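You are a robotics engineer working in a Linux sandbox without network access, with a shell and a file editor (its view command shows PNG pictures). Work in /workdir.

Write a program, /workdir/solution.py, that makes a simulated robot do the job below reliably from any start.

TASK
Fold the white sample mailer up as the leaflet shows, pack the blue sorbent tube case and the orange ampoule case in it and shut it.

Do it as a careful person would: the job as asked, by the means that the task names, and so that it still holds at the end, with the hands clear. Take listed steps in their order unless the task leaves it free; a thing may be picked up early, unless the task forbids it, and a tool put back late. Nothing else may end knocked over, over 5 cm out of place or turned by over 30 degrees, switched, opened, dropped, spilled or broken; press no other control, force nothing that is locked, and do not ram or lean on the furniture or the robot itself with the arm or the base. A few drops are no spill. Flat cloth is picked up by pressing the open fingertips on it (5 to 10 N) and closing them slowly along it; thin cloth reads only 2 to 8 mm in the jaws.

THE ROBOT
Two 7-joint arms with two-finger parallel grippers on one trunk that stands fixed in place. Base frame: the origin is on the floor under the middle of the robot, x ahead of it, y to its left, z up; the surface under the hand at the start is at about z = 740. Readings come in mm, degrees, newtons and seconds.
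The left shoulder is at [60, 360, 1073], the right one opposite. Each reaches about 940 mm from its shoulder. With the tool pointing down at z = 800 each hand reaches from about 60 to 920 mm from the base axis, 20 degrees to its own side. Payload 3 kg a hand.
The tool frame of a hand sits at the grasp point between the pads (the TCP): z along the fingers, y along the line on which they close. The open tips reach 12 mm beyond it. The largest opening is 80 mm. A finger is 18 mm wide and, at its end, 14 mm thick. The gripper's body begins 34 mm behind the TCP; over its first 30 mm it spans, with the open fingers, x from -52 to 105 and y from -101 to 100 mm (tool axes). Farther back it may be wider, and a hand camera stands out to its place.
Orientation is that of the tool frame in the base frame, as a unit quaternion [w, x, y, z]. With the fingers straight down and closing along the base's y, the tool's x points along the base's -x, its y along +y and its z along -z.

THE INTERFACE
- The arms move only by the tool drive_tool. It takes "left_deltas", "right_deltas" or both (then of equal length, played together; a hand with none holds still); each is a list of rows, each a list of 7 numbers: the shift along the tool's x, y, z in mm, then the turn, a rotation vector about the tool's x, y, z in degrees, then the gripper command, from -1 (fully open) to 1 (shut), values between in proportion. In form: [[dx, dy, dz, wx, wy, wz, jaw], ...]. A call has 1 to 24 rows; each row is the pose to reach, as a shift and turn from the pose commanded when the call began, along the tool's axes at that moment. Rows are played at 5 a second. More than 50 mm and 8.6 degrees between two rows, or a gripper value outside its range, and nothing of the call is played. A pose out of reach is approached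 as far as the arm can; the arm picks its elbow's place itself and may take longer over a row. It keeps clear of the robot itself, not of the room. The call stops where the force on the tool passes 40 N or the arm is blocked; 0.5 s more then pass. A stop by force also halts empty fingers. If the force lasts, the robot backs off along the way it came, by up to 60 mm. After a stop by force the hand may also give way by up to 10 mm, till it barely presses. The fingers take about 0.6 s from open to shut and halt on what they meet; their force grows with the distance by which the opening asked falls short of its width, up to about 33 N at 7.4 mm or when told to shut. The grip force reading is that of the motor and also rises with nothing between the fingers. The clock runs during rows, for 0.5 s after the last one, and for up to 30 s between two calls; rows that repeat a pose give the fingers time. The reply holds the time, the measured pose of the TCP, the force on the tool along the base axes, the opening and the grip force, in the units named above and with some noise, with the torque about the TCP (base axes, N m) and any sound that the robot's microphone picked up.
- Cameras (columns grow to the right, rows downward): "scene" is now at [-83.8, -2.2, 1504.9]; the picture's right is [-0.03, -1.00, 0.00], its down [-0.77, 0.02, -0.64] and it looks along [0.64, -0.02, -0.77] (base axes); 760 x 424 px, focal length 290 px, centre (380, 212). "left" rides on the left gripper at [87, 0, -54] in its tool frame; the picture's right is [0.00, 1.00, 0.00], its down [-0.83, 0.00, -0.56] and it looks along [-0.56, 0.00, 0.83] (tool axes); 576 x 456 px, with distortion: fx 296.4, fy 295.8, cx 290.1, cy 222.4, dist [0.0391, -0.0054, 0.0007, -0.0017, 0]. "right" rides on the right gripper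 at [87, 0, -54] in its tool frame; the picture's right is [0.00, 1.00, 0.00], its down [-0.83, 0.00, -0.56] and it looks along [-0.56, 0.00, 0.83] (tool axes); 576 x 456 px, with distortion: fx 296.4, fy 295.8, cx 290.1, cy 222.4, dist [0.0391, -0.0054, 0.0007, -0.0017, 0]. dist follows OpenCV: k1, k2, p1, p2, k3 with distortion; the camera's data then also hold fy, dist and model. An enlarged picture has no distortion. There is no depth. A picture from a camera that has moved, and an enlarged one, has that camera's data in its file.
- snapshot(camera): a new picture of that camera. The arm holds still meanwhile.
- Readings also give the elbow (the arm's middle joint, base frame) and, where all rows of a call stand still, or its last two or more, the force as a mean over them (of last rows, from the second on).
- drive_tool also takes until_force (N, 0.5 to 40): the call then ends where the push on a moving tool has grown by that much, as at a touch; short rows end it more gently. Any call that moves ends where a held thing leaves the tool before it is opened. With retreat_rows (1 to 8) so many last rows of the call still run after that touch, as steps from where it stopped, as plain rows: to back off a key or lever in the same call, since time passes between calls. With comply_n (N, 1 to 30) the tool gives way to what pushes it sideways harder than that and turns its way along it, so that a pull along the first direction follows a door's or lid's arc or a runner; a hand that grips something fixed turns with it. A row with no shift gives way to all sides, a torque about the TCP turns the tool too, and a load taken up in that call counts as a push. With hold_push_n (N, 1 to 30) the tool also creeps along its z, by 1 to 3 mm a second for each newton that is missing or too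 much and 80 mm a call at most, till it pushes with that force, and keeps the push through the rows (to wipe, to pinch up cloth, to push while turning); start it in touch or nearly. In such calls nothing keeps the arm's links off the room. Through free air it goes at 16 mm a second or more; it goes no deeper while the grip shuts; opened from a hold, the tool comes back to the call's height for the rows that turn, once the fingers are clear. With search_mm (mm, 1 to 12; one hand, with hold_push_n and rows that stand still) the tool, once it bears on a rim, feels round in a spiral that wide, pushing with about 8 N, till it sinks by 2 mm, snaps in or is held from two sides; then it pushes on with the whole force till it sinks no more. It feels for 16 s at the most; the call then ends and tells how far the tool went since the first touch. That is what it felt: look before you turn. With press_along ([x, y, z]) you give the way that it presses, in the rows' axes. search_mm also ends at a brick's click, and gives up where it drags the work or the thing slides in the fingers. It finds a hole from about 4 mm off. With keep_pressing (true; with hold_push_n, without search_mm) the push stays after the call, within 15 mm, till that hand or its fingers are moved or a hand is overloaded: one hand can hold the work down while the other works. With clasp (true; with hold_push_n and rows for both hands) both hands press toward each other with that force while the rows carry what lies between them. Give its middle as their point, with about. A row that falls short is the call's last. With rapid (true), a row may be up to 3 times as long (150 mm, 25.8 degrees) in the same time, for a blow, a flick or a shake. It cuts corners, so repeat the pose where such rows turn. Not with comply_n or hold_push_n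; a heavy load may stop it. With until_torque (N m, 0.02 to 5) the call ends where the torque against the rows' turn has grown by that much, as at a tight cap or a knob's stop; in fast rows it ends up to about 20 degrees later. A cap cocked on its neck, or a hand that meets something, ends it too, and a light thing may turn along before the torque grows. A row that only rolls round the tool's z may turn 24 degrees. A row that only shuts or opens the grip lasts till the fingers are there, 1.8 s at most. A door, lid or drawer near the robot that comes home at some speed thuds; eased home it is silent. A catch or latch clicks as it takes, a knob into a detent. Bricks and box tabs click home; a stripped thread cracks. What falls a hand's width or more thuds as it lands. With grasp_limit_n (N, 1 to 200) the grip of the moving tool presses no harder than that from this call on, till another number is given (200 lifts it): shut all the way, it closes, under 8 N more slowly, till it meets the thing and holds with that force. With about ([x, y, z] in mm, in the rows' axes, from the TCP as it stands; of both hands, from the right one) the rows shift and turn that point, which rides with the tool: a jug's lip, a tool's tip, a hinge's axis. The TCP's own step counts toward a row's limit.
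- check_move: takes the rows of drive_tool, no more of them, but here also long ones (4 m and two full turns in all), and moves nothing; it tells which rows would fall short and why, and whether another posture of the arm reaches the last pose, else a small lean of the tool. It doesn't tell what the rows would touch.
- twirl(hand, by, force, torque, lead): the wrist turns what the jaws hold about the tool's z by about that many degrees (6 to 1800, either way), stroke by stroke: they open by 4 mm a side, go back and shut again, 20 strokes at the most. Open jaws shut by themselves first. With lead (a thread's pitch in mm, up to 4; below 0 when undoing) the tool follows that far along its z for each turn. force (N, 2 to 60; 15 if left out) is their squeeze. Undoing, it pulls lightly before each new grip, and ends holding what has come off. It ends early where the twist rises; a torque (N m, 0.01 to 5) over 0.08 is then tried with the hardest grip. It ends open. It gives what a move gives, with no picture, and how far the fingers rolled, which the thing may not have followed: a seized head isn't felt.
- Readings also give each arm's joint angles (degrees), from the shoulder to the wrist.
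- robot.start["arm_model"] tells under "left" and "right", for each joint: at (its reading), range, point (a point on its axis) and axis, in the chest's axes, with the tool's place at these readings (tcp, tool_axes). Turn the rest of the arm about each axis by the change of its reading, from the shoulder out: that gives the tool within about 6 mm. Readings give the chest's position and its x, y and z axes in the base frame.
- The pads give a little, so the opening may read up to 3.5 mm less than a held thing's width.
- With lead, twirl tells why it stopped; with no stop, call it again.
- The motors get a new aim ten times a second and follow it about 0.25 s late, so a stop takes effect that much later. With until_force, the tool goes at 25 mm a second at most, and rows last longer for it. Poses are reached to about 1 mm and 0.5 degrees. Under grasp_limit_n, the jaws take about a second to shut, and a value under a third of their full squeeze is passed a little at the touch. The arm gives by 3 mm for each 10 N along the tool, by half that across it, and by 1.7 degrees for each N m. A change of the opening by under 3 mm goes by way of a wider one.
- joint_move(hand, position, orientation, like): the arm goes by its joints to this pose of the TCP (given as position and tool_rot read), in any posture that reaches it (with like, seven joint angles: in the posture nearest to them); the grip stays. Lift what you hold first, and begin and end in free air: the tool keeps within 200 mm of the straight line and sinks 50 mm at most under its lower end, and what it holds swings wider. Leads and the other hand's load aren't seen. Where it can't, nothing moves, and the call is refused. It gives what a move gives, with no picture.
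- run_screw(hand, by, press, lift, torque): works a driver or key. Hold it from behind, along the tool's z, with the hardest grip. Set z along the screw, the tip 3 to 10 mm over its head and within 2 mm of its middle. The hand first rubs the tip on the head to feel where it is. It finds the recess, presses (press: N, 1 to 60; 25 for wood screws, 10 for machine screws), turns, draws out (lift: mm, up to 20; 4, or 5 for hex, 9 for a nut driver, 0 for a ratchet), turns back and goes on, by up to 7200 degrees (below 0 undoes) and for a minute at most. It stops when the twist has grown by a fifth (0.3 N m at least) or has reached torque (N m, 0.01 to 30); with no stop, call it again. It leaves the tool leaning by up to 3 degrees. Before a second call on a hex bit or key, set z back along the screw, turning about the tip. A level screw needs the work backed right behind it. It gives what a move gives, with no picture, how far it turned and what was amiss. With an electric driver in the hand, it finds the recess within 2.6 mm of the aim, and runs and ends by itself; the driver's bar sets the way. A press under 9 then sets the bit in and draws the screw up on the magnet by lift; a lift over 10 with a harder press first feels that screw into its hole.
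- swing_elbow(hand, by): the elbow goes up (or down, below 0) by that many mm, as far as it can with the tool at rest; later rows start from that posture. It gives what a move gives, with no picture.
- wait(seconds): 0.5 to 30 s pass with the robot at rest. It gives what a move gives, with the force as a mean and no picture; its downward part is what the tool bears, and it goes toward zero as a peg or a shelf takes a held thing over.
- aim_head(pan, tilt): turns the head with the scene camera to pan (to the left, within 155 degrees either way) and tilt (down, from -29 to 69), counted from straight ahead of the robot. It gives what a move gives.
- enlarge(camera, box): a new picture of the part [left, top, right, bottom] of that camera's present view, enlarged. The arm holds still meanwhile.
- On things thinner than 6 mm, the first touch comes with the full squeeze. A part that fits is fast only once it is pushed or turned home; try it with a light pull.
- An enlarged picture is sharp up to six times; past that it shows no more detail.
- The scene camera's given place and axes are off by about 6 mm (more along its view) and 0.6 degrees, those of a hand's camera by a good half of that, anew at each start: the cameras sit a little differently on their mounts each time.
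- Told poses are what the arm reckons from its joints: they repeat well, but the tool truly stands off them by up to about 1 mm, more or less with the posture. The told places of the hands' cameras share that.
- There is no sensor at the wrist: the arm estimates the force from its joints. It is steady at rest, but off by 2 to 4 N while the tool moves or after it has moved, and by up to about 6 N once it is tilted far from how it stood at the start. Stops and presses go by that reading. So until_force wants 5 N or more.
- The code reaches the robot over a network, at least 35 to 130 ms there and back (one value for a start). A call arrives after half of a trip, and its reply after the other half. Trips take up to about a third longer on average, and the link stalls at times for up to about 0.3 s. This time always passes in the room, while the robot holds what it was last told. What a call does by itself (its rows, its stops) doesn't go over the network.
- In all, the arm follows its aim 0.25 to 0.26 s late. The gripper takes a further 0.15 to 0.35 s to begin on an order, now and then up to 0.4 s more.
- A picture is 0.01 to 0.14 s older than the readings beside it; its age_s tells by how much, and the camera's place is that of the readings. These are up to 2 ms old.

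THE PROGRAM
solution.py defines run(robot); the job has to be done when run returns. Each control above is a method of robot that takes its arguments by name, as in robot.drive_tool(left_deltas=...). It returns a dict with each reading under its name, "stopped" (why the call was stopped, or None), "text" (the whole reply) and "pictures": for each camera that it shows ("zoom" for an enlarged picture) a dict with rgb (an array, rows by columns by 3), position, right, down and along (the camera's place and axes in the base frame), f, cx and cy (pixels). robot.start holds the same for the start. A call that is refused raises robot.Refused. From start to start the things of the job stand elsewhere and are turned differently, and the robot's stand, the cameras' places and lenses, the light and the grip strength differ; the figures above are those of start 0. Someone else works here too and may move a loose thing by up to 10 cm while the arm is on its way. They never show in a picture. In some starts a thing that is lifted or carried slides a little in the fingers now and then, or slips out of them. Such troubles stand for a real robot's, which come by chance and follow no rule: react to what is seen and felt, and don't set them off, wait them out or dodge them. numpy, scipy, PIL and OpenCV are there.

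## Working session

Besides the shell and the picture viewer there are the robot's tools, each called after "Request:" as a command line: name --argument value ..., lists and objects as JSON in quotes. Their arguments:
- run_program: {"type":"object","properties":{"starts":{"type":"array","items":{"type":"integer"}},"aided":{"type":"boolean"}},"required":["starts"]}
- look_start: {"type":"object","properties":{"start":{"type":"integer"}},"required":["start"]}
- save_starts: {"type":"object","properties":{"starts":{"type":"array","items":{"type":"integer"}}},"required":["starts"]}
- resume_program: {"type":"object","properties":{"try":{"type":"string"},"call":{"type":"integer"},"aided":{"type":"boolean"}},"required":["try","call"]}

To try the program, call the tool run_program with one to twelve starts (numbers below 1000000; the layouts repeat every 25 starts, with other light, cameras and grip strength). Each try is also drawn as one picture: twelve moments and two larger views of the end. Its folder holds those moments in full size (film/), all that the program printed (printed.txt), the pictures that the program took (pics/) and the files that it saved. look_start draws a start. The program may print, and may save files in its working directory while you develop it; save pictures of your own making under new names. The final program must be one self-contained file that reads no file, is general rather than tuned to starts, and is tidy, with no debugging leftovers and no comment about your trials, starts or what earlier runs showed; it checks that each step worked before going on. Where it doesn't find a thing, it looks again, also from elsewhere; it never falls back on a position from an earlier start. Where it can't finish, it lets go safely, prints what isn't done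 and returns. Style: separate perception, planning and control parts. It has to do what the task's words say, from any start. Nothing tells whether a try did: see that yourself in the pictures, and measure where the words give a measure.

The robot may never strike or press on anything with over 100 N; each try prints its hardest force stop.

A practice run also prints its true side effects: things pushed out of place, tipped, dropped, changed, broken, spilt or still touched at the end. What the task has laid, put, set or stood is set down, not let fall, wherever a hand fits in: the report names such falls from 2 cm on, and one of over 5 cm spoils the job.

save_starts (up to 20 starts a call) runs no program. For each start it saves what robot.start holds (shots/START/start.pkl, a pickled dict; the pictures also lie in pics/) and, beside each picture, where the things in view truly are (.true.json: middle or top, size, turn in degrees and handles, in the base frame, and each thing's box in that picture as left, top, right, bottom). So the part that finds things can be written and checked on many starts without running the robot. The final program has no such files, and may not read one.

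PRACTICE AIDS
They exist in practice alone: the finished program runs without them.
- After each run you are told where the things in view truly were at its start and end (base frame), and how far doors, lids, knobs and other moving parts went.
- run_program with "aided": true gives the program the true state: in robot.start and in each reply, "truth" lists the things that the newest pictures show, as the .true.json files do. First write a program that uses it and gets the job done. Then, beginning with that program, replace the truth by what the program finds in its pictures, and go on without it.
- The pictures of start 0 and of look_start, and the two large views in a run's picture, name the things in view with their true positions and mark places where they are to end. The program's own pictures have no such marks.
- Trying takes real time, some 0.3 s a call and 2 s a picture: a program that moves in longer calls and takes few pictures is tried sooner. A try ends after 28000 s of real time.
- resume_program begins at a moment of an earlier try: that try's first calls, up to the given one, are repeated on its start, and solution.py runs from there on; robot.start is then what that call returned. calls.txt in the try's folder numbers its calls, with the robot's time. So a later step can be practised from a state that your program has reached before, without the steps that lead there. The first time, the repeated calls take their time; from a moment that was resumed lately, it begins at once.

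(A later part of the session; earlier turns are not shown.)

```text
truly, parts that move: white sample mailer right back ear turns from 90 (shut) to 0 (open) degrees: 0 at the start, -29.1 to 142.5 on the way, 89.5 at the end; white sample mailer right lid wing turns from 90 (shut) to 0 (open) degrees: 0 at the start, -0.3 to 172 on the way, 98 at the end; white sample mailer right wall top turns from 90 (shut) to 0 (open) degrees: 0 at the start, -0.5 to 87 on the way, 85.3 at the end; white sample mailer right outer wall turns from 90 (shut) to 0 (open) degrees: -0 at the start, -0 to 90.4 on the way, 89.5 at the end; white sample mailer right inner wall turns from 90 (shut) to 0 (open) degrees: 0 at the start, 0 to 111.2 on the way, 94 at the end; white sample mailer back wall turns from 90 (shut) to 0 (open) degrees: -0 at the start, -0 to 148.4 on the way, 87.8 at the end; white sample mailer lid turns from 90 (shut) to 0 (open) degrees: -0 at the start, -105 to 94.2 on the way, 94.2 at the end; white sample mailer right front ear turns from 90 (shut) to 0 (open) degrees: -0 at the start, -9 to 150.4 on the way, 89.4 at the end
[400] t=842 lid ok  F12 L=94 T=85 rt=85 ri=94
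real 1092

start 100: the program ran to its end; ended at 864 s after 415 calls; force stops 0; side effects: none; picture: runs/062_start100/film.png
truly, at the start (base frame, mm): white sample mailer middle [546.0, -134.0, 741.0], turned -93.0 degrees; blue sorbent tube case middle [584.0, 268.0, 752.0], turned 52.0 degrees; white sample mailer inside top [550.0, -134.0, 743.0], turned -93.0 degrees; orange ampoule case middle [650.0, 215.0, 752.0], turned 52.0 degrees; grey post tray middle [617.0, 242.0, 744.0], turned 52.0 degrees; white sample mailer right front ear middle [457.0, -242.0, 741.0], turned to -0.0 degrees (shut 90.0, open 0.0); white sample mailer right outer wall middle [538.0, -257.0, 741.0], turned to -0.0 degrees (shut 90.0, open 0.0); white sample mailer front wall middle [462.0, -129.0, 741.0], turned to 0.0 degrees (shut 90.0, open 0.0); white sample mailer right wall top middle [536.0, -290.0, 741.0], turned to 0.0 degrees (shut 90.0, open 0.0); white sample mailer right inner wall middle [534.0, -322.0, 741.0], turned to 0.0 degrees (shut 90.0, open 0.0); white sample mailer right back ear middle [621.0, -252.0, 741.0], turned to 0.0 degrees (shut 90.0, open 0.0); white sample mailer left inner wall middle [557.0, 54.0, 741.0], turned to 0.0 degrees (shut 90.0, open 0.0); white sample mailer back wall middle [629.0, -139.0, 741.0], turned to -0.0 degrees (shut 90.0, open 0.0); white sample mailer left wall top middle [555.0, 22.0, 741.0], turned to 0.0 degrees (shut 90.0, open 0.0); white sample mailer left front ear middle [470.0, -16.0, 741.0], turned to -0.0 degrees (shut 90.0, open 0.0); white sample mailer left outer wall middle [553.0, -11.0, 741.0], turned to -0.0 degrees (shut 90.0, open 0.0)
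truly, at the end (base frame, mm): white sample mailer middle [598.0, -185.0, 741.0], turned -92.0 degrees; blue sorbent tube case middle [602.0, -183.0, 751.0], turned 87.0 degrees; orange ampoule case middle [601.0, -184.0, 767.0], turned 90.0 degrees; white sample mailer right wall top middle [595.0, -275.0, 801.0], turned to 87.1 degrees (shut 90.0, open 0.0); grey post tray middle [617.0, 242.0, 744.0], turned 52.0 degrees; white sample mailer right front ear middle [563.0, -274.0, 771.0], turned to 89.4 degrees (shut 90.0, open 0.0); white sample mailer right outer wall middle [594.0, -278.0, 771.0], turned to 89.5 degrees (shut 90.0, open 0.0); white sample mailer right inner wall middle [595.0, -271.0, 772.0], turned to 92.2 degrees (shut 90.0, open 0.0); white sample mailer right lid wing middle [598.0, -264.0, 777.0], turned to 96.9 degrees (shut 90.0, open 0.0); white sample mailer front wall middle [543.0, -183.0, 771.0], turned to 87.5 degrees (shut 90.0, open 0.0); white sample mailer lid middle [601.0, -185.0, 798.0], turned to 93.9 degrees (shut 90.0, open 0.0); white sample mailer tuck flap middle [548.0, -183.0, 770.0], turned to 85.3 degrees (shut 90.0, open 0.0)
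truly, parts that move: white sample mailer right front ear turns from 90 (shut) to 0 (open) degrees: -0 at the start, -9.8 to 151.1 on the way, 89.4 at the end; white sample mailer right outer wall turns from 90 (shut) to 0 (open) degrees: -0 at the start, -0.2 to 90.4 on the way, 89.5 at the end; white sample mailer front wall turns from 90 (shut) to 0 (open) degrees: 0 at the start, 0 to 141.1 on the way, 87.5 at the end; white sample mailer right wall top turns from 90 (shut) to 0 (open) degrees: 0 at the start, -0.5 to 94.6 on the way, 87.1 at the end; white sample mailer right inner wall turns from 90 (shut) to 0 (open) degrees: 0 at the start, 0 to 108.7 on the way, 92.2 at the end; white sample mailer right back ear turns from 90 (shut) to 0 (open) degrees: 0 at the start, -33.5 to 145.6 on the way, 89.5 at the end; white sample mailer left inner wall turns from 90 (shut) to 0 (open) degrees: 0 at the start, 0 to 111.2 on the way, 93.2 at the end; white sample mailer back wall turns from 90 (shut) to 0 (open) degrees: -0 at the start, -0.1 to 149.4 on the way, 88.1 at the end
[415] t=864 lid ok  F16 rt=87 ri=92 L=94 rw=97 T=85
real 1129

start 101: the program ran to its end; ended at 985 s after 467 calls; force stops 0; side effects: none; picture: runs/062_start101/film.png
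truly, at the start (base frame, mm): white sample mailer middle [599.0, -113.0, 741.0], turned -38.0 degrees; blue sorbent tube case middle [733.0, 247.0, 752.0], turned 61.0 degrees; white sample mailer inside top [601.0, -110.0, 743.0], turned -38.0 degrees; orange ampoule case middle [807.0, 207.0, 752.0], turned 61.0 degrees; white sample mailer front wall middle [547.0, -178.0, 741.0], turned to 0.0 degrees (shut 90.0, open 0.0); white sample mailer left front ear middle [459.0, -107.0, 741.0], turned to -0.0 degrees (shut 90.0, open 0.0); white sample mailer left outer wall middle [503.0, -37.0, 741.0], turned to -0.0 degrees (shut 90.0, open 0.0); white sample mailer right front ear middle [637.0, -248.0, 741.0], turned to -0.0 degrees (shut 90.0, open 0.0); white sample mailer left wall top middle [477.0, -16.0, 741.0], turned to 0.0 degrees (shut 90.0, open 0.0); white sample mailer back wall middle [651.0, -48.0, 741.0], turned to -0.0 degrees (shut 90.0, open 0.0); white sample mailer right outer wall middle [695.0, -190.0, 741.0], turned to -0.0 degrees (shut 90.0, open 0.0); white sample mailer left lid wing middle [621.0, 81.0, 741.0], turned to 0.0 degrees (shut 90.0, open 0.0); white sample mailer left back ear middle [561.0, 22.0, 741.0], turned to 0.0 degrees (shut 90.0, open 0.0); white sample mailer left inner wall middle [452.0, 4.0, 741.0], turned to 0.0 degrees (shut 90.0, open 0.0); grey post tray middle [770.0, 227.0, 744.0], turned 61.0 degrees; white sample mailer right wall top middle [721.0, -210.0, 741.0], turned to 0.0 degrees (shut 90.0, open 0.0)
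truly, at the end (base frame, mm): white sample mailer middle [607.0, -188.0, 741.0], turned -90.0 degrees; blue sorbent tube case middle [612.0, -186.0, 751.0], turned 90.0 degrees; orange ampoule case middle [613.0, -186.0, 767.0], turned 89.0 degrees; white sample mailer right wall top middle [607.0, -278.0, 801.0], turned to 88.1 degrees (shut 90.0, open 0.0); white sample mailer right front ear middle [576.0, -278.0, 771.0], turned to 89.4 degrees (shut 90.0, open 0.0); white sample mailer right outer wall middle [607.0, -281.0, 771.0], turned to 89.5 degrees (shut 90.0, open 0.0); white sample mailer right inner wall middle [607.0, -274.0, 772.0], turned to 91.2 degrees (shut 90.0, open 0.0); white sample mailer right lid wing middle [609.0, -267.0, 777.0], turned to 97.1 degrees (shut 90.0, open 0.0); white sample mailer right back ear middle [637.0, -278.0, 770.0], turned to 89.5 degrees (shut 90.0, open 0.0); white sample mailer front wall middle [552.0, -188.0, 771.0], turned to 87.7 degrees (shut 90.0, open 0.0); white sample mailer tuck flap middle [557.0, -188.0, 770.0], turned to 86.5 degrees (shut 90.0, open 0.0); white sample mailer lid middle [609.0, -188.0, 798.0], turned to 92.9 degrees (shut 90.0, open 0.0)
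truly, parts that move: white sample mailer front wall turns from 90 (shut) to 0 (open) degrees: 0 at the start, 0 to 141.2 on the way, 87.7 at the end; white sample mailer left front ear turns from 90 (shut) to 0 (open) degrees: -0 at the start, -10 to 150.4 on the way, 89.5 at the end; white sample mailer left outer wall turns from 90 (shut) to 0 (open) degrees: -0 at the start, -0 to 90.4 on the way, 89.5 at the end; white sample mailer right front ear turns from 90 (shut) to 0 (open) degrees: -0 at the start, -10 to 148.2 on the way, 89.4 at the end; white sample mailer left wall top turns from 90 (shut) to 0 (open) degrees: 0 at the start, -0.4 to 99 on the way, 86.5 at the end; white sample mailer back wall turns from 90 (shut) to 0 (open) degrees: -0 at the start, -0 to 150.1 on the way, 88.4 at the end; white sample mailer right outer wall turns from 90 (shut) to 0 (open) degrees: -0 at the start, -0.3 to 90.5 on the way, 89.5 at the end; white sample mailer left lid wing turns from 90 (shut) to 0 (open) degrees: 0 at the start, -0.3 to 172 on the way, 97.3 at the end
left side wall: the tabs did not click home
[467] t=984 lid ok  F16 L=93 T=86
real 1232

start 104: the program ran to its end; ended at 931 s after 450 calls; force stops 0; side effects: none; picture: runs/062_start104/film.png
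truly, at the start (base frame, mm): white sample mailer middle [624.0, -329.0, 741.0], turned -76.0 degrees; blue sorbent tube case middle [772.0, 163.0, 752.0], turned -60.0 degrees; white sample mailer inside top [628.0, -328.0, 743.0], turned -76.0 degrees; orange ampoule case middle [699.0, 122.0, 752.0], turned -60.0 degrees; grey post tray middle [736.0, 143.0, 744.0], turned -60.0 degrees; white sample mailer left front ear middle [516.0, -239.0, 741.0], turned to -0.0 degrees (shut 90.0, open 0.0); white sample mailer front wall middle [543.0, -349.0, 741.0], turned to 0.0 degrees (shut 90.0, open 0.0); white sample mailer left outer wall middle [594.0, -210.0, 741.0], turned to -0.0 degrees (shut 90.0, open 0.0); white sample mailer left wall top middle [585.0, -178.0, 741.0], turned to 0.0 degrees (shut 90.0, open 0.0); white sample mailer left inner wall middle [578.0, -146.0, 741.0], turned to 0.0 degrees (shut 90.0, open 0.0); white sample mailer right front ear middle [572.0, -459.0, 741.0], turned to -0.0 degrees (shut 90.0, open 0.0); white sample mailer left back ear middle [675.0, -198.0, 741.0], turned to 0.0 degrees (shut 90.0, open 0.0); white sample mailer back wall middle [705.0, -308.0, 741.0], turned to -0.0 degrees (shut 90.0, open 0.0); white sample mailer right outer wall middle [654.0, -448.0, 741.0], turned to -0.0 degrees (shut 90.0, open 0.0); white sample mailer right wall top middle [662.0, -480.0, 741.0], turned to 0.0 degrees (shut 90.0, open 0.0); white sample mailer right back ear middle [732.0, -419.0, 741.0], turned to 0.0 degrees (shut 90.0, open 0.0)
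truly, at the end (base frame, mm): white sample mailer middle [599.0, -183.0, 741.0], turned -90.0 degrees; blue sorbent tube case middle [602.0, -183.0, 751.0], turned -89.0 degrees; white sample mailer inside top [603.0, -183.0, 743.0], turned -90.0 degrees; orange ampoule case middle [601.0, -184.0, 767.0], turned -90.0 degrees; white sample mailer right wall top middle [600.0, -274.0, 801.0], turned to 88.6 degrees (shut 90.0, open 0.0); white sample mailer right front ear middle [568.0, -274.0, 771.0], turned to 89.4 degrees (shut 90.0, open 0.0); white sample mailer right outer wall middle [600.0, -277.0, 771.0], turned to 89.5 degrees (shut 90.0, open 0.0); white sample mailer right inner wall middle [600.0, -270.0, 772.0], turned to 90.7 degrees (shut 90.0, open 0.0); white sample mailer right lid wing middle [605.0, -263.0, 777.0], turned to 96.3 degrees (shut 90.0, open 0.0); white sample mailer front wall middle [544.0, -184.0, 771.0], turned to 87.6 degrees (shut 90.0, open 0.0); white sample mailer tuck flap middle [550.0, -184.0, 770.0], turned to 83.4 degrees (shut 90.0, open 0.0); white sample mailer lid middle [604.0, -183.0, 798.0], turned to 95.6 degrees (shut 90.0, open 0.0)
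truly, parts that move: white sample mailer left front ear turns from 90 (shut) to 0 (open) degrees: -0 at the start, -10.1 to 150.3 on the way, 89.4 at the end; white sample mailer front wall turns from 90 (shut) to 0 (open) degrees: 0 at the start, 0 to 141.3 on the way, 87.6 at the end; white sample mailer left outer wall turns from 90 (shut) to 0 (open) degrees: -0 at the start, -0 to 90.5 on the way, 89.5 at the end; white sample mailer left wall top turns from 90 (shut) to 0 (open) degrees: 0 at the start, -0.1 to 99.2 on the way, 87.5 at the end; white sample mailer left inner wall turns from 90 (shut) to 0 (open) degrees: 0 at the start, 0 to 107.1 on the way, 91.8 at the end; white sample mailer right front ear turns from 90 (shut) to 0 (open) degrees: -0 at the start, -10.1 to 148.4 on the way, 89.4 at the end; white sample mailer left back ear turns from 90 (shut) to 0 (open) degrees: 0 at the start, -34.4 to 143.8 on the way, 89.4 at the end; white sample mailer back wall turns from 90 (shut) to 0 (open) degrees: -0 at the start, -0.1 to 149.6 on the way, 84 at the end
orange case: the left arm was stopped (stopped in row 2 (left hand): the force on the tool changed by as much as was asked; the c)
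[450] t=931 lid ok  F19 L=96 T=83 rw=96
real 1147

start 105: the program ran to its end; ended at 926 s after 434 calls; force stops 1, the hardest at 40 N; side effects: none; picture: runs/062_start105/film.png
truly, at the start (base frame, mm): white sample mailer middle [583.0, -155.0, 741.0], turned -101.0 degrees; blue sorbent tube case middle [673.0, 171.0, 752.0], turned -141.0 degrees; white sample mailer inside top [587.0, -155.0, 743.0], turned -101.0 degrees; orange ampoule case middle [621.0, 236.0, 752.0], turned -141.0 degrees; white sample mailer right outer wall middle [559.0, -275.0, 741.0], turned to -0.0 degrees (shut 90.0, open 0.0); white sample mailer right front ear middle [481.0, -250.0, 741.0], turned to -0.0 degrees (shut 90.0, open 0.0); white sample mailer right wall top middle [553.0, -307.0, 741.0], turned to 0.0 degrees (shut 90.0, open 0.0); grey post tray middle [647.0, 203.0, 744.0], turned -141.0 degrees; white sample mailer front wall middle [502.0, -138.0, 741.0], turned to 0.0 degrees (shut 90.0, open 0.0); white sample mailer right inner wall middle [546.0, -339.0, 741.0], turned to 0.0 degrees (shut 90.0, open 0.0); white sample mailer right back ear middle [642.0, -282.0, 741.0], turned to 0.0 degrees (shut 90.0, open 0.0); white sample mailer back wall middle [665.0, -171.0, 741.0], turned to -0.0 degrees (shut 90.0, open 0.0); white sample mailer left inner wall middle [620.0, 30.0, 741.0], turned to 0.0 degrees (shut 90.0, open 0.0); white sample mailer left front ear middle [525.0, -27.0, 741.0], turned to -0.0 degrees (shut 90.0, open 0.0); white sample mailer left wall top middle [614.0, -2.0, 741.0], turned to 0.0 degrees (shut 90.0, open 0.0); white sample mailer right lid wing middle [726.0, -289.0, 741.0], turned to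 0.0 degrees (shut 90.0, open 0.0)
truly, at the end (base frame, mm): white sample mailer middle [598.0, -186.0, 741.0], turned -91.0 degrees; blue sorbent tube case middle [600.0, -183.0, 751.0], turned -90.0 degrees; white sample mailer inside top [602.0, -186.0, 743.0], turned -91.0 degrees; orange ampoule case middle [600.0, -182.0, 767.0], turned -91.0 degrees; white sample mailer right wall top middle [597.0, -276.0, 801.0], turned to 88.1 degrees (shut 90.0, open 0.0); white sample mailer right front ear middle [565.0, -276.0, 771.0], turned to 89.4 degrees (shut 90.0, open 0.0); white sample mailer right outer wall middle [597.0, -279.0, 771.0], turned to 89.5 degrees (shut 90.0, open 0.0); white sample mailer right inner wall middle [597.0, -272.0, 772.0], turned to 91.2 degrees (shut 90.0, open 0.0); white sample mailer right lid wing middle [601.0, -265.0, 777.0], turned to 97.0 degrees (shut 90.0, open 0.0); grey post tray middle [647.0, 203.0, 744.0], turned -141.0 degrees; white sample mailer front wall middle [542.0, -185.0, 771.0], turned to 87.7 degrees (shut 90.0, open 0.0); white sample mailer tuck flap middle [548.0, -185.0, 770.0], turned to 85.0 degrees (shut 90.0, open 0.0); white sample mailer lid middle [601.0, -186.0, 798.0], turned to 94.2 degrees (shut 90.0, open 0.0)
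truly, parts that move: white sample mailer right outer wall turns from 90 (shut) to 0 (open) degrees: -0 at the start, -0.2 to 90.4 on the way, 89.5 at the end; white sample mailer right front ear turns from 90 (shut) to 0 (open) degrees: -0 at the start, -9.9 to 150.2 on the way, 89.4 at the end; white sample mailer right wall top turns from 90 (shut) to 0 (open) degrees: 0 at the start, -0.6 to 92.8 on the way, 88.1 at the end; white sample mailer front wall turns from 90 (shut) to 0 (open) degrees: 0 at the start, 0 to 141.2 on the way, 87.7 at the end; white sample mailer right inner wall turns from 90 (shut) to 0 (open) degrees: 0 at the start, 0 to 110.8 on the way, 91.2 at the end; white sample mailer right back ear turns from 90 (shut) to 0 (open) degrees: 0 at the start, -32.6 to 146.4 on the way, 89.5 at the end; white sample mailer back wall turns from 90 (shut) to 0 (open) degrees: -0 at the start, -0 to 149.2 on the way, 87.5 at the end; white sample mailer left inner wall turns from 90 (shut) to 0 (open) degrees: 0 at the start, 0 to 110.4 on the way, 93 at the end
back wall: the right arm was stopped (stopped in row 6 (left hand): the force on the tool passed its limit at 40 N (the readings)
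[434] t=926 lid ok  F17 L=94 T=85
real 1187

start 106: the program ran to its end; ended at 932 s after 455 calls; force stops 0; side effects: none; picture: runs/062_start106/film.png
truly, at the start (base frame, mm): white sample mailer middle [611.0, -169.0, 741.0], turned -94.0 degrees; blue sorbent tube case middle [616.0, 188.0, 752.0], turned -2.0 degrees; white sample mailer inside top [615.0, -169.0, 743.0], turned -94.0 degrees; orange ampoule case middle [613.0, 104.0, 752.0], turned -2.0 degrees; grey post tray middle [614.0, 146.0, 744.0], turned -2.0 degrees; white sample mailer front wall middle [528.0, -164.0, 741.0], turned to 0.0 degrees (shut 90.0, open 0.0); white sample mailer right front ear middle [521.0, -277.0, 741.0], turned to -0.0 degrees (shut 90.0, open 0.0); white sample mailer right outer wall middle [602.0, -292.0, 741.0], turned to -0.0 degrees (shut 90.0, open 0.0); white sample mailer right wall top middle [600.0, -325.0, 741.0], turned to 0.0 degrees (shut 90.0, open 0.0); white sample mailer left inner wall middle [623.0, 19.0, 741.0], turned to 0.0 degrees (shut 90.0, open 0.0); white sample mailer right inner wall middle [598.0, -357.0, 741.0], turned to 0.0 degrees (shut 90.0, open 0.0); white sample mailer right back ear middle [685.0, -288.0, 741.0], turned to 0.0 degrees (shut 90.0, open 0.0); white sample mailer back wall middle [694.0, -175.0, 741.0], turned to -0.0 degrees (shut 90.0, open 0.0); white sample mailer left front ear middle [536.0, -50.0, 741.0], turned to -0.0 degrees (shut 90.0, open 0.0); white sample mailer left wall top middle [621.0, -14.0, 741.0], turned to 0.0 degrees (shut 90.0, open 0.0); white sample mailer left outer wall middle [619.0, -46.0, 741.0], turned to -0.0 degrees (shut 90.0, open 0.0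)
truly, at the end (base frame, mm): white sample mailer middle [579.0, -142.0, 741.0], turned -90.0 degrees; blue sorbent tube case middle [584.0, -142.0, 751.0], turned -90.0 degrees; white sample mailer inside top [583.0, -142.0, 743.0], turned -90.0 degrees; orange ampoule case middle [583.0, -143.0, 767.0], turned 89.0 degrees; white sample mailer right wall top middle [579.0, -232.0, 801.0], turned to 87.5 degrees (shut 90.0, open 0.0); white sample mailer right front ear middle [547.0, -232.0, 771.0], turned to 89.4 degrees (shut 90.0, open 0.0); white sample mailer right outer wall middle [579.0, -235.0, 771.0], turned to 89.5 degrees (shut 90.0, open 0.0); grey post tray middle [614.0, 146.0, 744.0], turned -2.0 degrees; white sample mailer right inner wall middle [579.0, -228.0, 772.0], turned to 91.8 degrees (shut 90.0, open 0.0); white sample mailer right lid wing middle [584.0, -221.0, 777.0], turned to 96.6 degrees (shut 90.0, open 0.0); white sample mailer front wall middle [524.0, -142.0, 771.0], turned to 87.8 degrees (shut 90.0, open 0.0); white sample mailer lid middle [584.0, -142.0, 799.0], turned to 95.0 degrees (shut 90.0, open 0.0); white sample mailer tuck flap middle [530.0, -142.0, 771.0], turned to 84.0 degrees (shut 90.0, open 0.0)
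truly, parts that move: white sample mailer front wall turns from 90 (shut) to 0 (open) degrees: 0 at the start, 0 to 141.4 on the way, 87.8 at the end; white sample mailer right front ear turns from 90 (shut) to 0 (open) degrees: -0 at the start, -10.3 to 148 on the way, 89.4 at the end; white sample mailer right outer wall turns from 90 (shut) to 0 (open) degrees: -0 at the start, -0.1 to 90.4 on the way, 89.5 at the end; white sample mailer right wall top turns from 90 (shut) to 0 (open) degrees: 0 at the start, -0.5 to 88.4 on the way, 87.5 at the end; white sample mailer left inner wall turns from 90 (shut) to 0 (open) degrees: 0 at the start, 0 to 104.9 on the way, 92.9 at the end; white sample mailer right inner wall turns from 90 (shut) to 0 (open) degrees: 0 at the start, 0 to 109.8 on the way, 91.8 at the end; white sample mailer right back ear turns from 90 (shut) to 0 (open) degrees: 0 at the start, -30.1 to 143.5 on the way, 89.4 at the end; white sample mailer back wall turns from 90 (shut) to 0 (open) degrees: -0 at the start, -0.2 to 148.7 on the way, 83.9 at the end
[455] t=932 lid ok  F21 rt=88 L=95 rw=97 T=84
real 1123

start 108: the program ran to its end; ended at 134 s after 88 calls; force stops 0; side effects: sample mailer is still touched; picture: runs/062_start108/film.png
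truly, at the start (base frame, mm): white sample mailer middle [468.0, -181.0, 741.0], turned -79.0 degrees; blue sorbent tube case middle [657.0, 95.0, 752.0], turned -132.0 degrees; white sample mailer inside top [472.0, -180.0, 743.0], turned -79.0 degrees; orange ampoule case middle [595.0, 152.0, 752.0], turned -132.0 degrees; grey post tray middle [626.0, 123.0, 744.0], turned -132.0 degrees; white sample mailer left inner wall middle [433.0, 4.0, 741.0], turned to 0.0 degrees (shut 90.0, open 0.0); white sample mailer back wall middle [550.0, -165.0, 741.0], turned to -0.0 degrees (shut 90.0, open 0.0); white sample mailer right outer wall middle [491.0, -302.0, 741.0], turned to -0.0 degrees (shut 90.0, open 0.0); white sample mailer left back ear middle [528.0, -54.0, 741.0], turned to 0.0 degrees (shut 90.0, open 0.0); white sample mailer left lid wing middle [612.0, -48.0, 741.0], turned to 0.0 degrees (shut 90.0, open 0.0); white sample mailer right back ear middle [570.0, -277.0, 741.0], turned to 0.0 degrees (shut 90.0, open 0.0); white sample mailer left wall top middle [439.0, -28.0, 741.0], turned to 0.0 degrees (shut 90.0, open 0.0); white sample mailer front wall middle [386.0, -197.0, 741.0], turned to -0.0 degrees (shut 90.0, open 0.0); white sample mailer right wall top middle [497.0, -334.0, 741.0], turned to 0.0 degrees (shut 90.0, open 0.0); white sample mailer right front ear middle [409.0, -308.0, 741.0], turned to -0.0 degrees (shut 90.0, open 0.0); white sample mailer left outer wall middle [445.0, -60.0, 741.0], turned to -0.0 degrees (shut 90.0, open 0.0)
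truly, at the end (base frame, mm): white sample mailer middle [511.0, -479.0, 1074.0], turned 1.0 degrees; blue sorbent tube case middle [657.0, 95.0, 752.0], turned -132.0 degrees; orange ampoule case middle [595.0, 152.0, 752.0], turned -132.0 degrees; white sample mailer left outer wall middle [407.0, -480.0, 1007.0], turned to 0.0 degrees (shut 90.0, open 0.0); white sample mailer left wall top middle [380.0, -480.0, 990.0], turned to -0.0 degrees (shut 90.0, open 0.0); white sample mailer left front ear middle [416.0, -562.0, 1013.0], turned to 0.1 degrees (shut 90.0, open 0.0); white sample mailer left back ear middle [415.0, -398.0, 1012.0], turned to 0.1 degrees (shut 90.0, open 0.0); white sample mailer left inner wall middle [353.0, -481.0, 972.0], turned to -0.0 degrees (shut 90.0, open 0.0); white sample mailer front wall middle [511.0, -562.0, 1074.0], turned to 0.2 degrees (shut 90.0, open 0.0); white sample mailer back wall middle [510.0, -395.0, 1073.0], turned to -0.6 degrees (shut 90.0, open 0.0); white sample mailer left lid wing middle [423.0, -314.0, 1016.0], turned to 0.0 degrees (shut 90.0, open 0.0); white sample mailer lid middle [510.0, -314.0, 1072.0], turned to -0.0 degrees (shut 90.0, open 0.0); white sample mailer right outer wall middle [614.0, -478.0, 1141.0], turned to 0.0 degrees (shut 90.0, open 0.0); white sample mailer right back ear middle [606.0, -396.0, 1135.0], turned to 0.0 degrees (shut 90.0, open 0.0); white sample mailer right wall top middle [642.0, -478.0, 1158.0], turned to 0.1 degrees (shut 90.0, open 0.0); white sample mailer right lid wing middle [597.0, -312.0, 1129.0], turned to 0.0 degrees (shut 90.0, open 0.0)
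truly, parts that move: white sample mailer left inner wall turns from 90 (shut) to 0 (open) degrees: 0 at the start, 0 to 0 on the way, -0 at the end; white sample mailer back wall turns from 90 (shut) to 0 (open) degrees: -0 at the start, -0.6 to 0.1 on the way, -0.6 at the end; white sample mailer right outer wall turns from 90 (shut) to 0 (open) degrees: -0 at the start, -0 to 0.2 on the way, 0 at the end; white sample mailer left back ear turns from 90 (shut) to 0 (open) degrees: 0 at the start, 0 to 0.1 on the way, 0.1 at the end; white sample mailer left lid wing turns from 90 (shut) to 0 (open) degrees: 0 at the start, 0 to 0 on the way, 0 at the end; white sample mailer right back ear turns from 90 (shut) to 0 (open) degrees: 0 at the start, 0 to 0 on the way, 0 at the end; white sample mailer left wall top turns from 90 (shut) to 0 (open) degrees: 0 at the start, 0 to 0 on the way, -0 at the end; white sample mailer front wall turns from 90 (shut) to 0 (open) degrees: -0 at the start, -0 to 0.2 on the way, 0.2 at the end
front wall: the right arm was stopped (out of reach, approached as far as the arm can: row 1 (row 1: joint 6, 7 at its end (1 is )
front wall: the mailer is not seen in the shape that it should have
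front wall: the mailer is not seen in the shape that it should have
front wall: the mailer is not seen in the shape that it should have
front wall: the mailer is not seen in the shape that it should have
TROUBLE the front wall failed five times
real 191

start 109: the program ran to its end; ended at 883 s after 429 calls; force stops 0; side effects: none; picture: runs/062_start109/film.png
truly, at the start (base frame, mm): white sample mailer middle [589.0, -195.0, 741.0], turned -106.0 degrees; blue sorbent tube case middle [642.0, 120.0, 752.0], turned -73.0 degrees; white sample mailer inside top [593.0, -196.0, 743.0], turned -106.0 degrees; orange ampoule case middle [561.0, 95.0, 752.0], turned -73.0 degrees; white sample mailer right outer wall middle [555.0, -314.0, 741.0], turned to -0.0 degrees (shut 90.0, open 0.0); white sample mailer right wall top middle [547.0, -345.0, 741.0], turned to 0.0 degrees (shut 90.0, open 0.0); white sample mailer right front ear middle [479.0, -282.0, 741.0], turned to -0.0 degrees (shut 90.0, open 0.0); white sample mailer right inner wall middle [538.0, -376.0, 741.0], turned to 0.0 degrees (shut 90.0, open 0.0); white sample mailer right back ear middle [637.0, -327.0, 741.0], turned to 0.0 degrees (shut 90.0, open 0.0); white sample mailer front wall middle [509.0, -173.0, 741.0], turned to 0.0 degrees (shut 90.0, open 0.0); white sample mailer back wall middle [669.0, -218.0, 741.0], turned to -0.0 degrees (shut 90.0, open 0.0); white sample mailer right lid wing middle [721.0, -340.0, 741.0], turned to 0.0 degrees (shut 90.0, open 0.0); white sample mailer lid middle [748.0, -240.0, 741.0], turned to -0.0 degrees (shut 90.0, open 0.0); white sample mailer left outer wall middle [622.0, -77.0, 741.0], turned to -0.0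 degrees (shut 90.0, open 0.0); grey post tray middle [602.0, 108.0, 744.0], turned -73.0 degrees; white sample mailer left front ear middle [540.0, -64.0, 741.0], turned to -0.0 degrees (shut 90.0, open 0.0)
truly, at the end (base frame, mm): white sample mailer middle [600.0, -186.0, 741.0], turned -90.0 degrees; blue sorbent tube case middle [604.0, -185.0, 751.0], turned -91.0 degrees; white sample mailer inside top [604.0, -186.0, 743.0], turned -90.0 degrees; orange ampoule case middle [602.0, -186.0, 767.0], turned -91.0 degrees; white sample mailer right wall top middle [599.0, -276.0, 801.0], turned to 87.1 degrees (shut 90.0, open 0.0); white sample mailer right front ear middle [568.0, -276.0, 771.0], turned to 89.4 degrees (shut 90.0, open 0.0); white sample mailer right outer wall middle [599.0, -280.0, 771.0], turned to 89.5 degrees (shut 90.0, open 0.0); white sample mailer right inner wall middle [599.0, -272.0, 772.0], turned to 92.2 degrees (shut 90.0, open 0.0); white sample mailer right lid wing middle [603.0, -265.0, 777.0], turned to 97.1 degrees (shut 90.0, open 0.0); grey post tray middle [602.0, 108.0, 744.0], turned -73.0 degrees; white sample mailer front wall middle [545.0, -186.0, 771.0], turned to 87.4 degrees (shut 90.0, open 0.0); white sample mailer tuck flap middle [550.0, -186.0, 771.0], turned to 84.9 degrees (shut 90.0, open 0.0); white sample mailer lid middle [604.0, -186.0, 799.0], turned to 94.2 degrees (shut 90.0, open 0.0)
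truly, parts that move: white sample mailer right outer wall turns from 90 (shut) to 0 (open) degrees: -0 at the start, -0.2 to 90.4 on the way, 89.5 at the end; white sample mailer right wall top turns from 90 (shut) to 0 (open) degrees: 0 at the start, -0.5 to 88.2 on the way, 87.1 at the end; white sample mailer right front ear turns from 90 (shut) to 0 (open) degrees: -0 at the start, -8 to 149.2 on the way, 89.4 at the end; white sample mailer right inner wall turns from 90 (shut) to 0 (open) degrees: 0 at the start, 0 to 110.6 on the way, 92.2 at the end; white sample mailer right back ear turns from 90 (shut) to 0 (open) degrees: 0 at the start, -30.6 to 143.8 on the way, 89.4 at the end; white sample mailer front wall turns from 90 (shut) to 0 (open) degrees: 0 at the start, 0 to 140.3 on the way, 87.4 at the end; white sample mailer back wall turns from 90 (shut) to 0 (open) degrees: -0 at the start, -0.1 to 148.8 on the way, 86.8 at the end; white sample mailer right lid wing turns from 90 (shut) to 0 (open) degrees: 0 at the start, -0.5 to 172 on the way, 97.1 at the end
[429] t=882 lid ok  F18 rt=87 ri=92 L=94 T=85
real 1128

start 112: the program ran to its end; ended at 918 s after 439 calls; force stops 0; side effects: none; picture: runs/062_start112/film.png
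truly, at the start (base frame, mm): white sample mailer middle [565.0, -275.0, 741.0], turned -46.0 degrees; blue sorbent tube case middle [511.0, 80.0, 752.0], turned 150.0 degrees; white sample mailer inside top [568.0, -272.0, 743.0], turned -46.0 degrees; orange ampoule case middle [552.0, 153.0, 752.0], turned 150.0 degrees; white sample mailer right front ear middle [585.0, -414.0, 741.0], turned to -0.0 degrees (shut 90.0, open 0.0); white sample mailer front wall middle [505.0, -333.0, 741.0], turned to 0.0 degrees (shut 90.0, open 0.0); white sample mailer right outer wall middle [651.0, -363.0, 741.0], turned to -0.0 degrees (shut 90.0, open 0.0); white sample mailer right wall top middle [673.0, -387.0, 741.0], turned to 0.0 degrees (shut 90.0, open 0.0); white sample mailer right inner wall middle [696.0, -410.0, 741.0], turned to 0.0 degrees (shut 90.0, open 0.0); white sample mailer right back ear middle [703.0, -299.0, 741.0], turned to 0.0 degrees (shut 90.0, open 0.0); white sample mailer left front ear middle [427.0, -250.0, 741.0], turned to -0.0 degrees (shut 90.0, open 0.0); grey post tray middle [532.0, 117.0, 744.0], turned 150.0 degrees; white sample mailer back wall middle [625.0, -217.0, 741.0], turned to -0.0 degrees (shut 90.0, open 0.0); white sample mailer left outer wall middle [479.0, -186.0, 741.0], turned to -0.0 degrees (shut 90.0, open 0.0); white sample mailer left wall top middle [457.0, -163.0, 741.0], turned to 0.0 degrees (shut 90.0, open 0.0); white sample mailer right lid wing middle [756.0, -234.0, 741.0], turned to 0.0 degrees (shut 90.0, open 0.0)
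truly, at the end (base frame, mm): white sample mailer middle [541.0, -144.0, 741.0], turned -89.0 degrees; blue sorbent tube case middle [546.0, -146.0, 751.0], turned 90.0 degrees; white sample mailer inside top [545.0, -144.0, 743.0], turned -89.0 degrees; orange ampoule case middle [543.0, -147.0, 767.0], turned 91.0 degrees; white sample mailer right wall top middle [542.0, -234.0, 801.0], turned to 87.5 degrees (shut 90.0, open 0.0); white sample mailer right front ear middle [510.0, -234.0, 771.0], turned to 89.4 degrees (shut 90.0, open 0.0); white sample mailer right outer wall middle [542.0, -237.0, 771.0], turned to 89.5 degrees (shut 90.0, open 0.0); grey post tray middle [532.0, 117.0, 744.0], turned 150.0 degrees; white sample mailer right inner wall middle [542.0, -230.0, 772.0], turned to 91.8 degrees (shut 90.0, open 0.0); white sample mailer right lid wing middle [547.0, -223.0, 777.0], turned to 96.8 degrees (shut 90.0, open 0.0); white sample mailer right back ear middle [574.0, -234.0, 771.0], turned to 89.4 degrees (shut 90.0, open 0.0); white sample mailer lid middle [546.0, -144.0, 799.0], turned to 95.1 degrees (shut 90.0, open 0.0); white sample mailer front wall middle [486.0, -144.0, 771.0], turned to 87.6 degrees (shut 90.0, open 0.0); white sample mailer tuck flap middle [492.0, -144.0, 771.0], turned to 83.9 degrees (shut 90.0, open 0.0)
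truly, parts that move: white sample mailer right front ear turns from 90 (shut) to 0 (open) degrees: -0 at the start, -13 to 150 on the way, 89.4 at the end; white sample mailer front wall turns from 90 (shut) to 0 (open) degrees: 0 at the start, 0 to 142.6 on the way, 87.6 at the end; white sample mailer right outer wall turns from 90 (shut) to 0 (open) degrees: -0 at the start, -0.1 to 90.4 on the way, 89.5 at the end; white sample mailer right wall top turns from 90 (shut) to 0 (open) degrees: 0 at the start, -0.6 to 89.6 on the way, 87.5 at the end; white sample mailer right inner wall turns from 90 (shut) to 0 (open) degrees: 0 at the start, 0 to 110.5 on the way, 91.8 at the end; white sample mailer right back ear turns from 90 (shut) to 0 (open) degrees: 0 at the start, -33.1 to 143.7 on the way, 89.4 at the end; white sample mailer left front ear turns from 90 (shut) to 0 (open) degrees: -0 at the start, -13 to 148.9 on the way, 89.4 at the end; white sample mailer back wall turns from 90 (shut) to 0 (open) degrees: -0 at the start, -0.1 to 149.3 on the way, 84 at the end
[439] t=918 lid ok  F16 rt=88 L=95 rw=97 T=84
real 1121

start 114: the program ran to its end; ended at 45 s after 34 calls; force stops 0; side effects: none; picture: runs/062_start114/film.png
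truly, at the start (base frame, mm): white sample mailer middle [552.0, -309.0, 741.0], turned -110.0 degrees; blue sorbent tube case middle [606.0, 127.0, 752.0], turned 73.0 degrees; white sample mailer inside top [556.0, -311.0, 743.0], turned -110.0 degrees; orange ampoule case middle [687.0, 103.0, 752.0], turned 73.0 degrees; white sample mailer right outer wall middle [509.0, -425.0, 741.0], turned to -0.0 degrees (shut 90.0, open 0.0); white sample mailer back wall middle [630.0, -338.0, 741.0], turned to -0.0 degrees (shut 90.0, open 0.0); white sample mailer front wall middle [474.0, -281.0, 741.0], turned to 0.0 degrees (shut 90.0, open 0.0); white sample mailer right back ear middle [590.0, -444.0, 741.0], turned to 0.0 degrees (shut 90.0, open 0.0); white sample mailer right front ear middle [436.0, -388.0, 741.0], turned to -0.0 degrees (shut 90.0, open 0.0); white sample mailer right wall top middle [498.0, -456.0, 741.0], turned to 0.0 degrees (shut 90.0, open 0.0); white sample mailer right inner wall middle [487.0, -486.0, 741.0], turned to 0.0 degrees (shut 90.0, open 0.0); white sample mailer left outer wall middle [594.0, -194.0, 741.0], turned to -0.0 degrees (shut 90.0, open 0.0); white sample mailer lid middle [707.0, -366.0, 741.0], turned to -0.0 degrees (shut 90.0, open 0.0); white sample mailer right lid wing middle [672.0, -464.0, 741.0], turned to 0.0 degrees (shut 90.0, open 0.0); white sample mailer left back ear middle [668.0, -231.0, 741.0], turned to 0.0 degrees (shut 90.0, open 0.0); white sample mailer left front ear middle [514.0, -174.0, 741.0], turned to -0.0 degrees (shut 90.0, open 0.0)
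truly, at the end (base frame, mm): white sample mailer middle [552.0, -309.0, 741.0], turned -110.0 degrees; blue sorbent tube case middle [606.0, 127.0, 752.0], turned 73.0 degrees; white sample mailer inside top [556.0, -311.0, 743.0], turned -110.0 degrees; orange ampoule case middle [687.0, 103.0, 752.0], turned 73.0 degrees; white sample mailer right inner wall middle [487.0, -486.0, 741.0], turned to 0.0 degrees (shut 90.0, open 0.0); white sample mailer right wall top middle [498.0, -456.0, 741.0], turned to 0.0 degrees (shut 90.0, open 0.0); white sample mailer right front ear middle [436.0, -388.0, 741.0], turned to -0.0 degrees (shut 90.0, open 0.0); white sample mailer right outer wall middle [509.0, -425.0, 741.0], turned to -0.0 degrees (shut 90.0, open 0.0); white sample mailer right back ear middle [590.0, -444.0, 741.0], turned to 0.0 degrees (shut 90.0, open 0.0); white sample mailer front wall middle [474.0, -281.0, 741.0], turned to 0.0 degrees (shut 90.0, open 0.0); white sample mailer right lid wing middle [672.0, -464.0, 741.0], turned to 0.0 degrees (shut 90.0, open 0.0); white sample mailer back wall middle [630.0, -338.0, 741.0], turned to -0.0 degrees (shut 90.0, open 0.0); white sample mailer lid middle [707.0, -366.0, 741.0], turned to -0.0 degrees (shut 90.0, open 0.0); grey post tray middle [646.0, 115.0, 744.0], turned 73.0 degrees; white sample mailer left front ear middle [514.0, -174.0, 741.0], turned to -0.0 degrees (shut 90.0, open 0.0); white sample mailer left outer wall middle [594.0, -194.0, 741.0], turned to -0.0 degrees (shut 90.0, open 0.0)
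truly, parts that move: white sample mailer right outer wall turns from 90 (shut) to 0 (open) degrees: -0 at the start, -0 to -0 on the way, -0 at the end; white sample mailer back wall turns from 90 (shut) to 0 (open) degrees: -0 at the start, -0 to -0 on the way, -0 at the end; white sample mailer front wall turns from 90 (shut) to 0 (open) degrees: 0 at the start, 0 to 0 on the way, 0 at the end; white sample mailer right back ear turns from 90 (shut) to 0 (open) degrees: 0 at the start, 0 to 0 on the way, 0 at the end; white sample mailer right front ear turns from 90 (shut) to 0 (open) degrees: -0 at the start, -0 to -0 on the way, -0 at the end; white sample mailer right wall top turns from 90 (shut) to 0 (open) degrees: 0 at the start, 0 to 0 on the way, 0 at the end; white sample mailer right inner wall turns from 90 (shut) to 0 (open) degrees: 0 at the start, 0 to 0 on the way, 0 at the end; white sample mailer left outer wall turns from 90 (shut) to 0 (open) degrees: -0 at the start, -0 to -0 on the way, -0 at the end
[10] cal: the mailer is not seen in the shape that it should have
[18] cal: the mailer is not seen in the shape that it should have
[26] cal: the mailer is not seen in the shape that it should have
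[34] cal: the mailer is not seen in the shape that it should have
TROUBLE the flat mailer was not found
real 83
```

```bash
cd /workdir && ls && wc -l src/*.py && cat src/g_job.py src/h_run.py
```

```text
dev
last.sh
mk.sh
mont.py
ov.png
pics
runs
shots
show.py
solution.py
src
src_051
src_054
src_058
src_062
src_mech0
src_old1
src_v2
start0
tops.png
v.png
v2.png
vis.py
  135 src/a_base.py
  105 src/b_eyes.py
   69 src/b_model.py
  200 src/b_see.py
   52 src/b_table.py
  179 src/c_hands.py
  475 src/d_moves.py
  178 src/e_plan.py
   38 src/f_steps.py
  120 src/g_job.py
   12 src/h_run.py
    6 src/x_dev.py
   32 src/x_e1.py
   17 src/x_e2.py
   15 src/x_e3.py
   66 src/x_lib.py
   13 src/x_res.py
   15 src/x_tmp.py
 1727 total


class Job:
    """Goes through the steps: places the mailer for each, does it, checks it and tries again if need be."""

    def __init__(self, hands, eyes):
        self.hands, self.eyes = hands, eyes
        self.steps, self.bench = list_steps(), Bench()
        self.planner = Planner(self.steps, self.bench)
        self.done, self.failures, self.shape, self.box, self.cases = 0, 0, None, None, None

    @property
    def step(self):
        return self.steps[self.done]

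    def glance(self):
        self.eyes.glance(self.shape, self.box)

    def locate(self):
        """Finds the mailer; if a fold has been left half done, by the rest of its outline."""
        try:
            self.shape, self.box = self.step.before, self.eyes.mailer(self.step.before, self.box)
        except Trouble:
            self.shape, self.box = self.step.midway, self.eyes.mailer(self.step.midway, self.box)

    def survey(self):
        """Finds the mailer, the cases that are still to be packed and the free room on the table."""
        self.locate()
        view = self.eyes.overview()
        if self.cases is None or self.step.case:
            loose = [step.case for step in self.steps[self.done:] if step.case]
            if self.step.case and self.eyes.packed(self.step.case, self.box):
                loose.remove(self.step.case)
            self.cases = {colour: self.eyes.case(colour, view) for colour in loose}
        if self.step.case or not self.failures:
            self.bench.update(view, self.step.before, self.box, self.cases.values())
        self.planner.costs = None

    def place_mailer(self):
        for _ in range(6):
            self.survey()
            goal, worse = self.planner.station(self.done, self.box)
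            if worse <= self.step.shift_cost:
                return
            grip, end = self.planner.first_leg(self.step, self.box, goal)
            shift_mailer(self.hands, self.box, self.glance, grip, end)
            self.box = end
            self.hands.rest()
        self.survey()

    def fold(self):
        step = self.step
        step.act(self.hands, self.box, self.glance)
        self.hands.rest()
        self.box = self.eyes.mailer(step.after, self.box)
        view = self.eyes.close_up(self.box, step.before, step.after)
        if view.change(step.before, step.after, self.box, self.bench.free_spots()) < 0.6:
            raise Trouble('the fold is not seen')
        if step.act is shut_lid and not self.eyes.shut(step.after, self.box):
            raise Trouble('the lid is not seen shut with its flap inside')

    def arrange_cases(self):
        for _ in range(4):
            slide = plan_slide(self.cases, self.bench)
            if not slide:
                return
            slide_case(self.hands, *slide)
            self.hands.rest()
            self.survey()

    def hover(self, colour):
        """Goes over a case, and after it if it has moved; returns its place as both cameras see it."""
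        case = self.cases[colour]
        for _ in range(3):
            self.hands.travel('left', plan_grasp(case, CASES[colour][1])[0].shifted(Z * 70).opened(80), 880)
            seen = self.eyes.case_below(colour) or case
            if np.linalg.norm(seen.o - case.o) < 18 and abs(wrap(2 * (seen.yaw - case.yaw))) < 8:
                self.cases[colour] = Frame(*(case.o + seen.o)[:2] / 2, seen.yaw, TRAY)
                return self.cases[colour]
            case = seen
        raise Trouble('the case does not keep its place')

    def pack(self, colour):
        self.arrange_cases()
        width = CASES[colour][1]
        pose, roll = plan_grasp(self.hover(colour), width)
        try:
            pick_up(self.hands, pose, width)
            stow(self.hands, self.box, self.glance, colour, roll)
        except Trouble:
            if self.hands.at['left'].gap == 0 and self.hands.holds('left', width - 6, width + 4):
                self.hands.travel('left', pose.shifted(Z * 20).opened(0), 835, carrying=True)
                set_down(self.hands, pose, width)
            raise
        self.hands.rest()
        if not self.eyes.packed(colour, self.box):
            raise Trouble('the case is not seen in the box')

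    def attempt(self):
        """One go at the present step."""
        try:
            self.place_mailer()
            if not self.step.case:
                self.fold()
            elif self.step.case in self.cases:
                self.pack(self.step.case)
        except (Trouble, self.hands.robot.Refused) as trouble:
            print(f'{self.step.name}: {trouble}')
            self.failures += 1
            self.hands.withdraw()
        else:
            self.done, self.failures, self.hands.clicks = self.done + 1, 0, 0

    def run(self):
        self.hands.rest()
        self.box = self.eyes.find_blank()
        while self.done < len(self.steps):
            if self.failures == 5:
                raise Trouble(f'the {self.step.name} failed five times')
            self.attempt()


def run(robot):
    hands = Hands(robot)
    job = Job(hands, Eyes(robot, hands))
    try:
        job.run()
        print('The mailer is folded, packed and shut.')
    except (Trouble, robot.Refused) as trouble:
        with suppress(Trouble, robot.Refused):
            hands.withdraw()
        print(f'Stopped: {trouble}. Not done: ' + ', '.join(step.name for step in job.steps[job.done:]))
```

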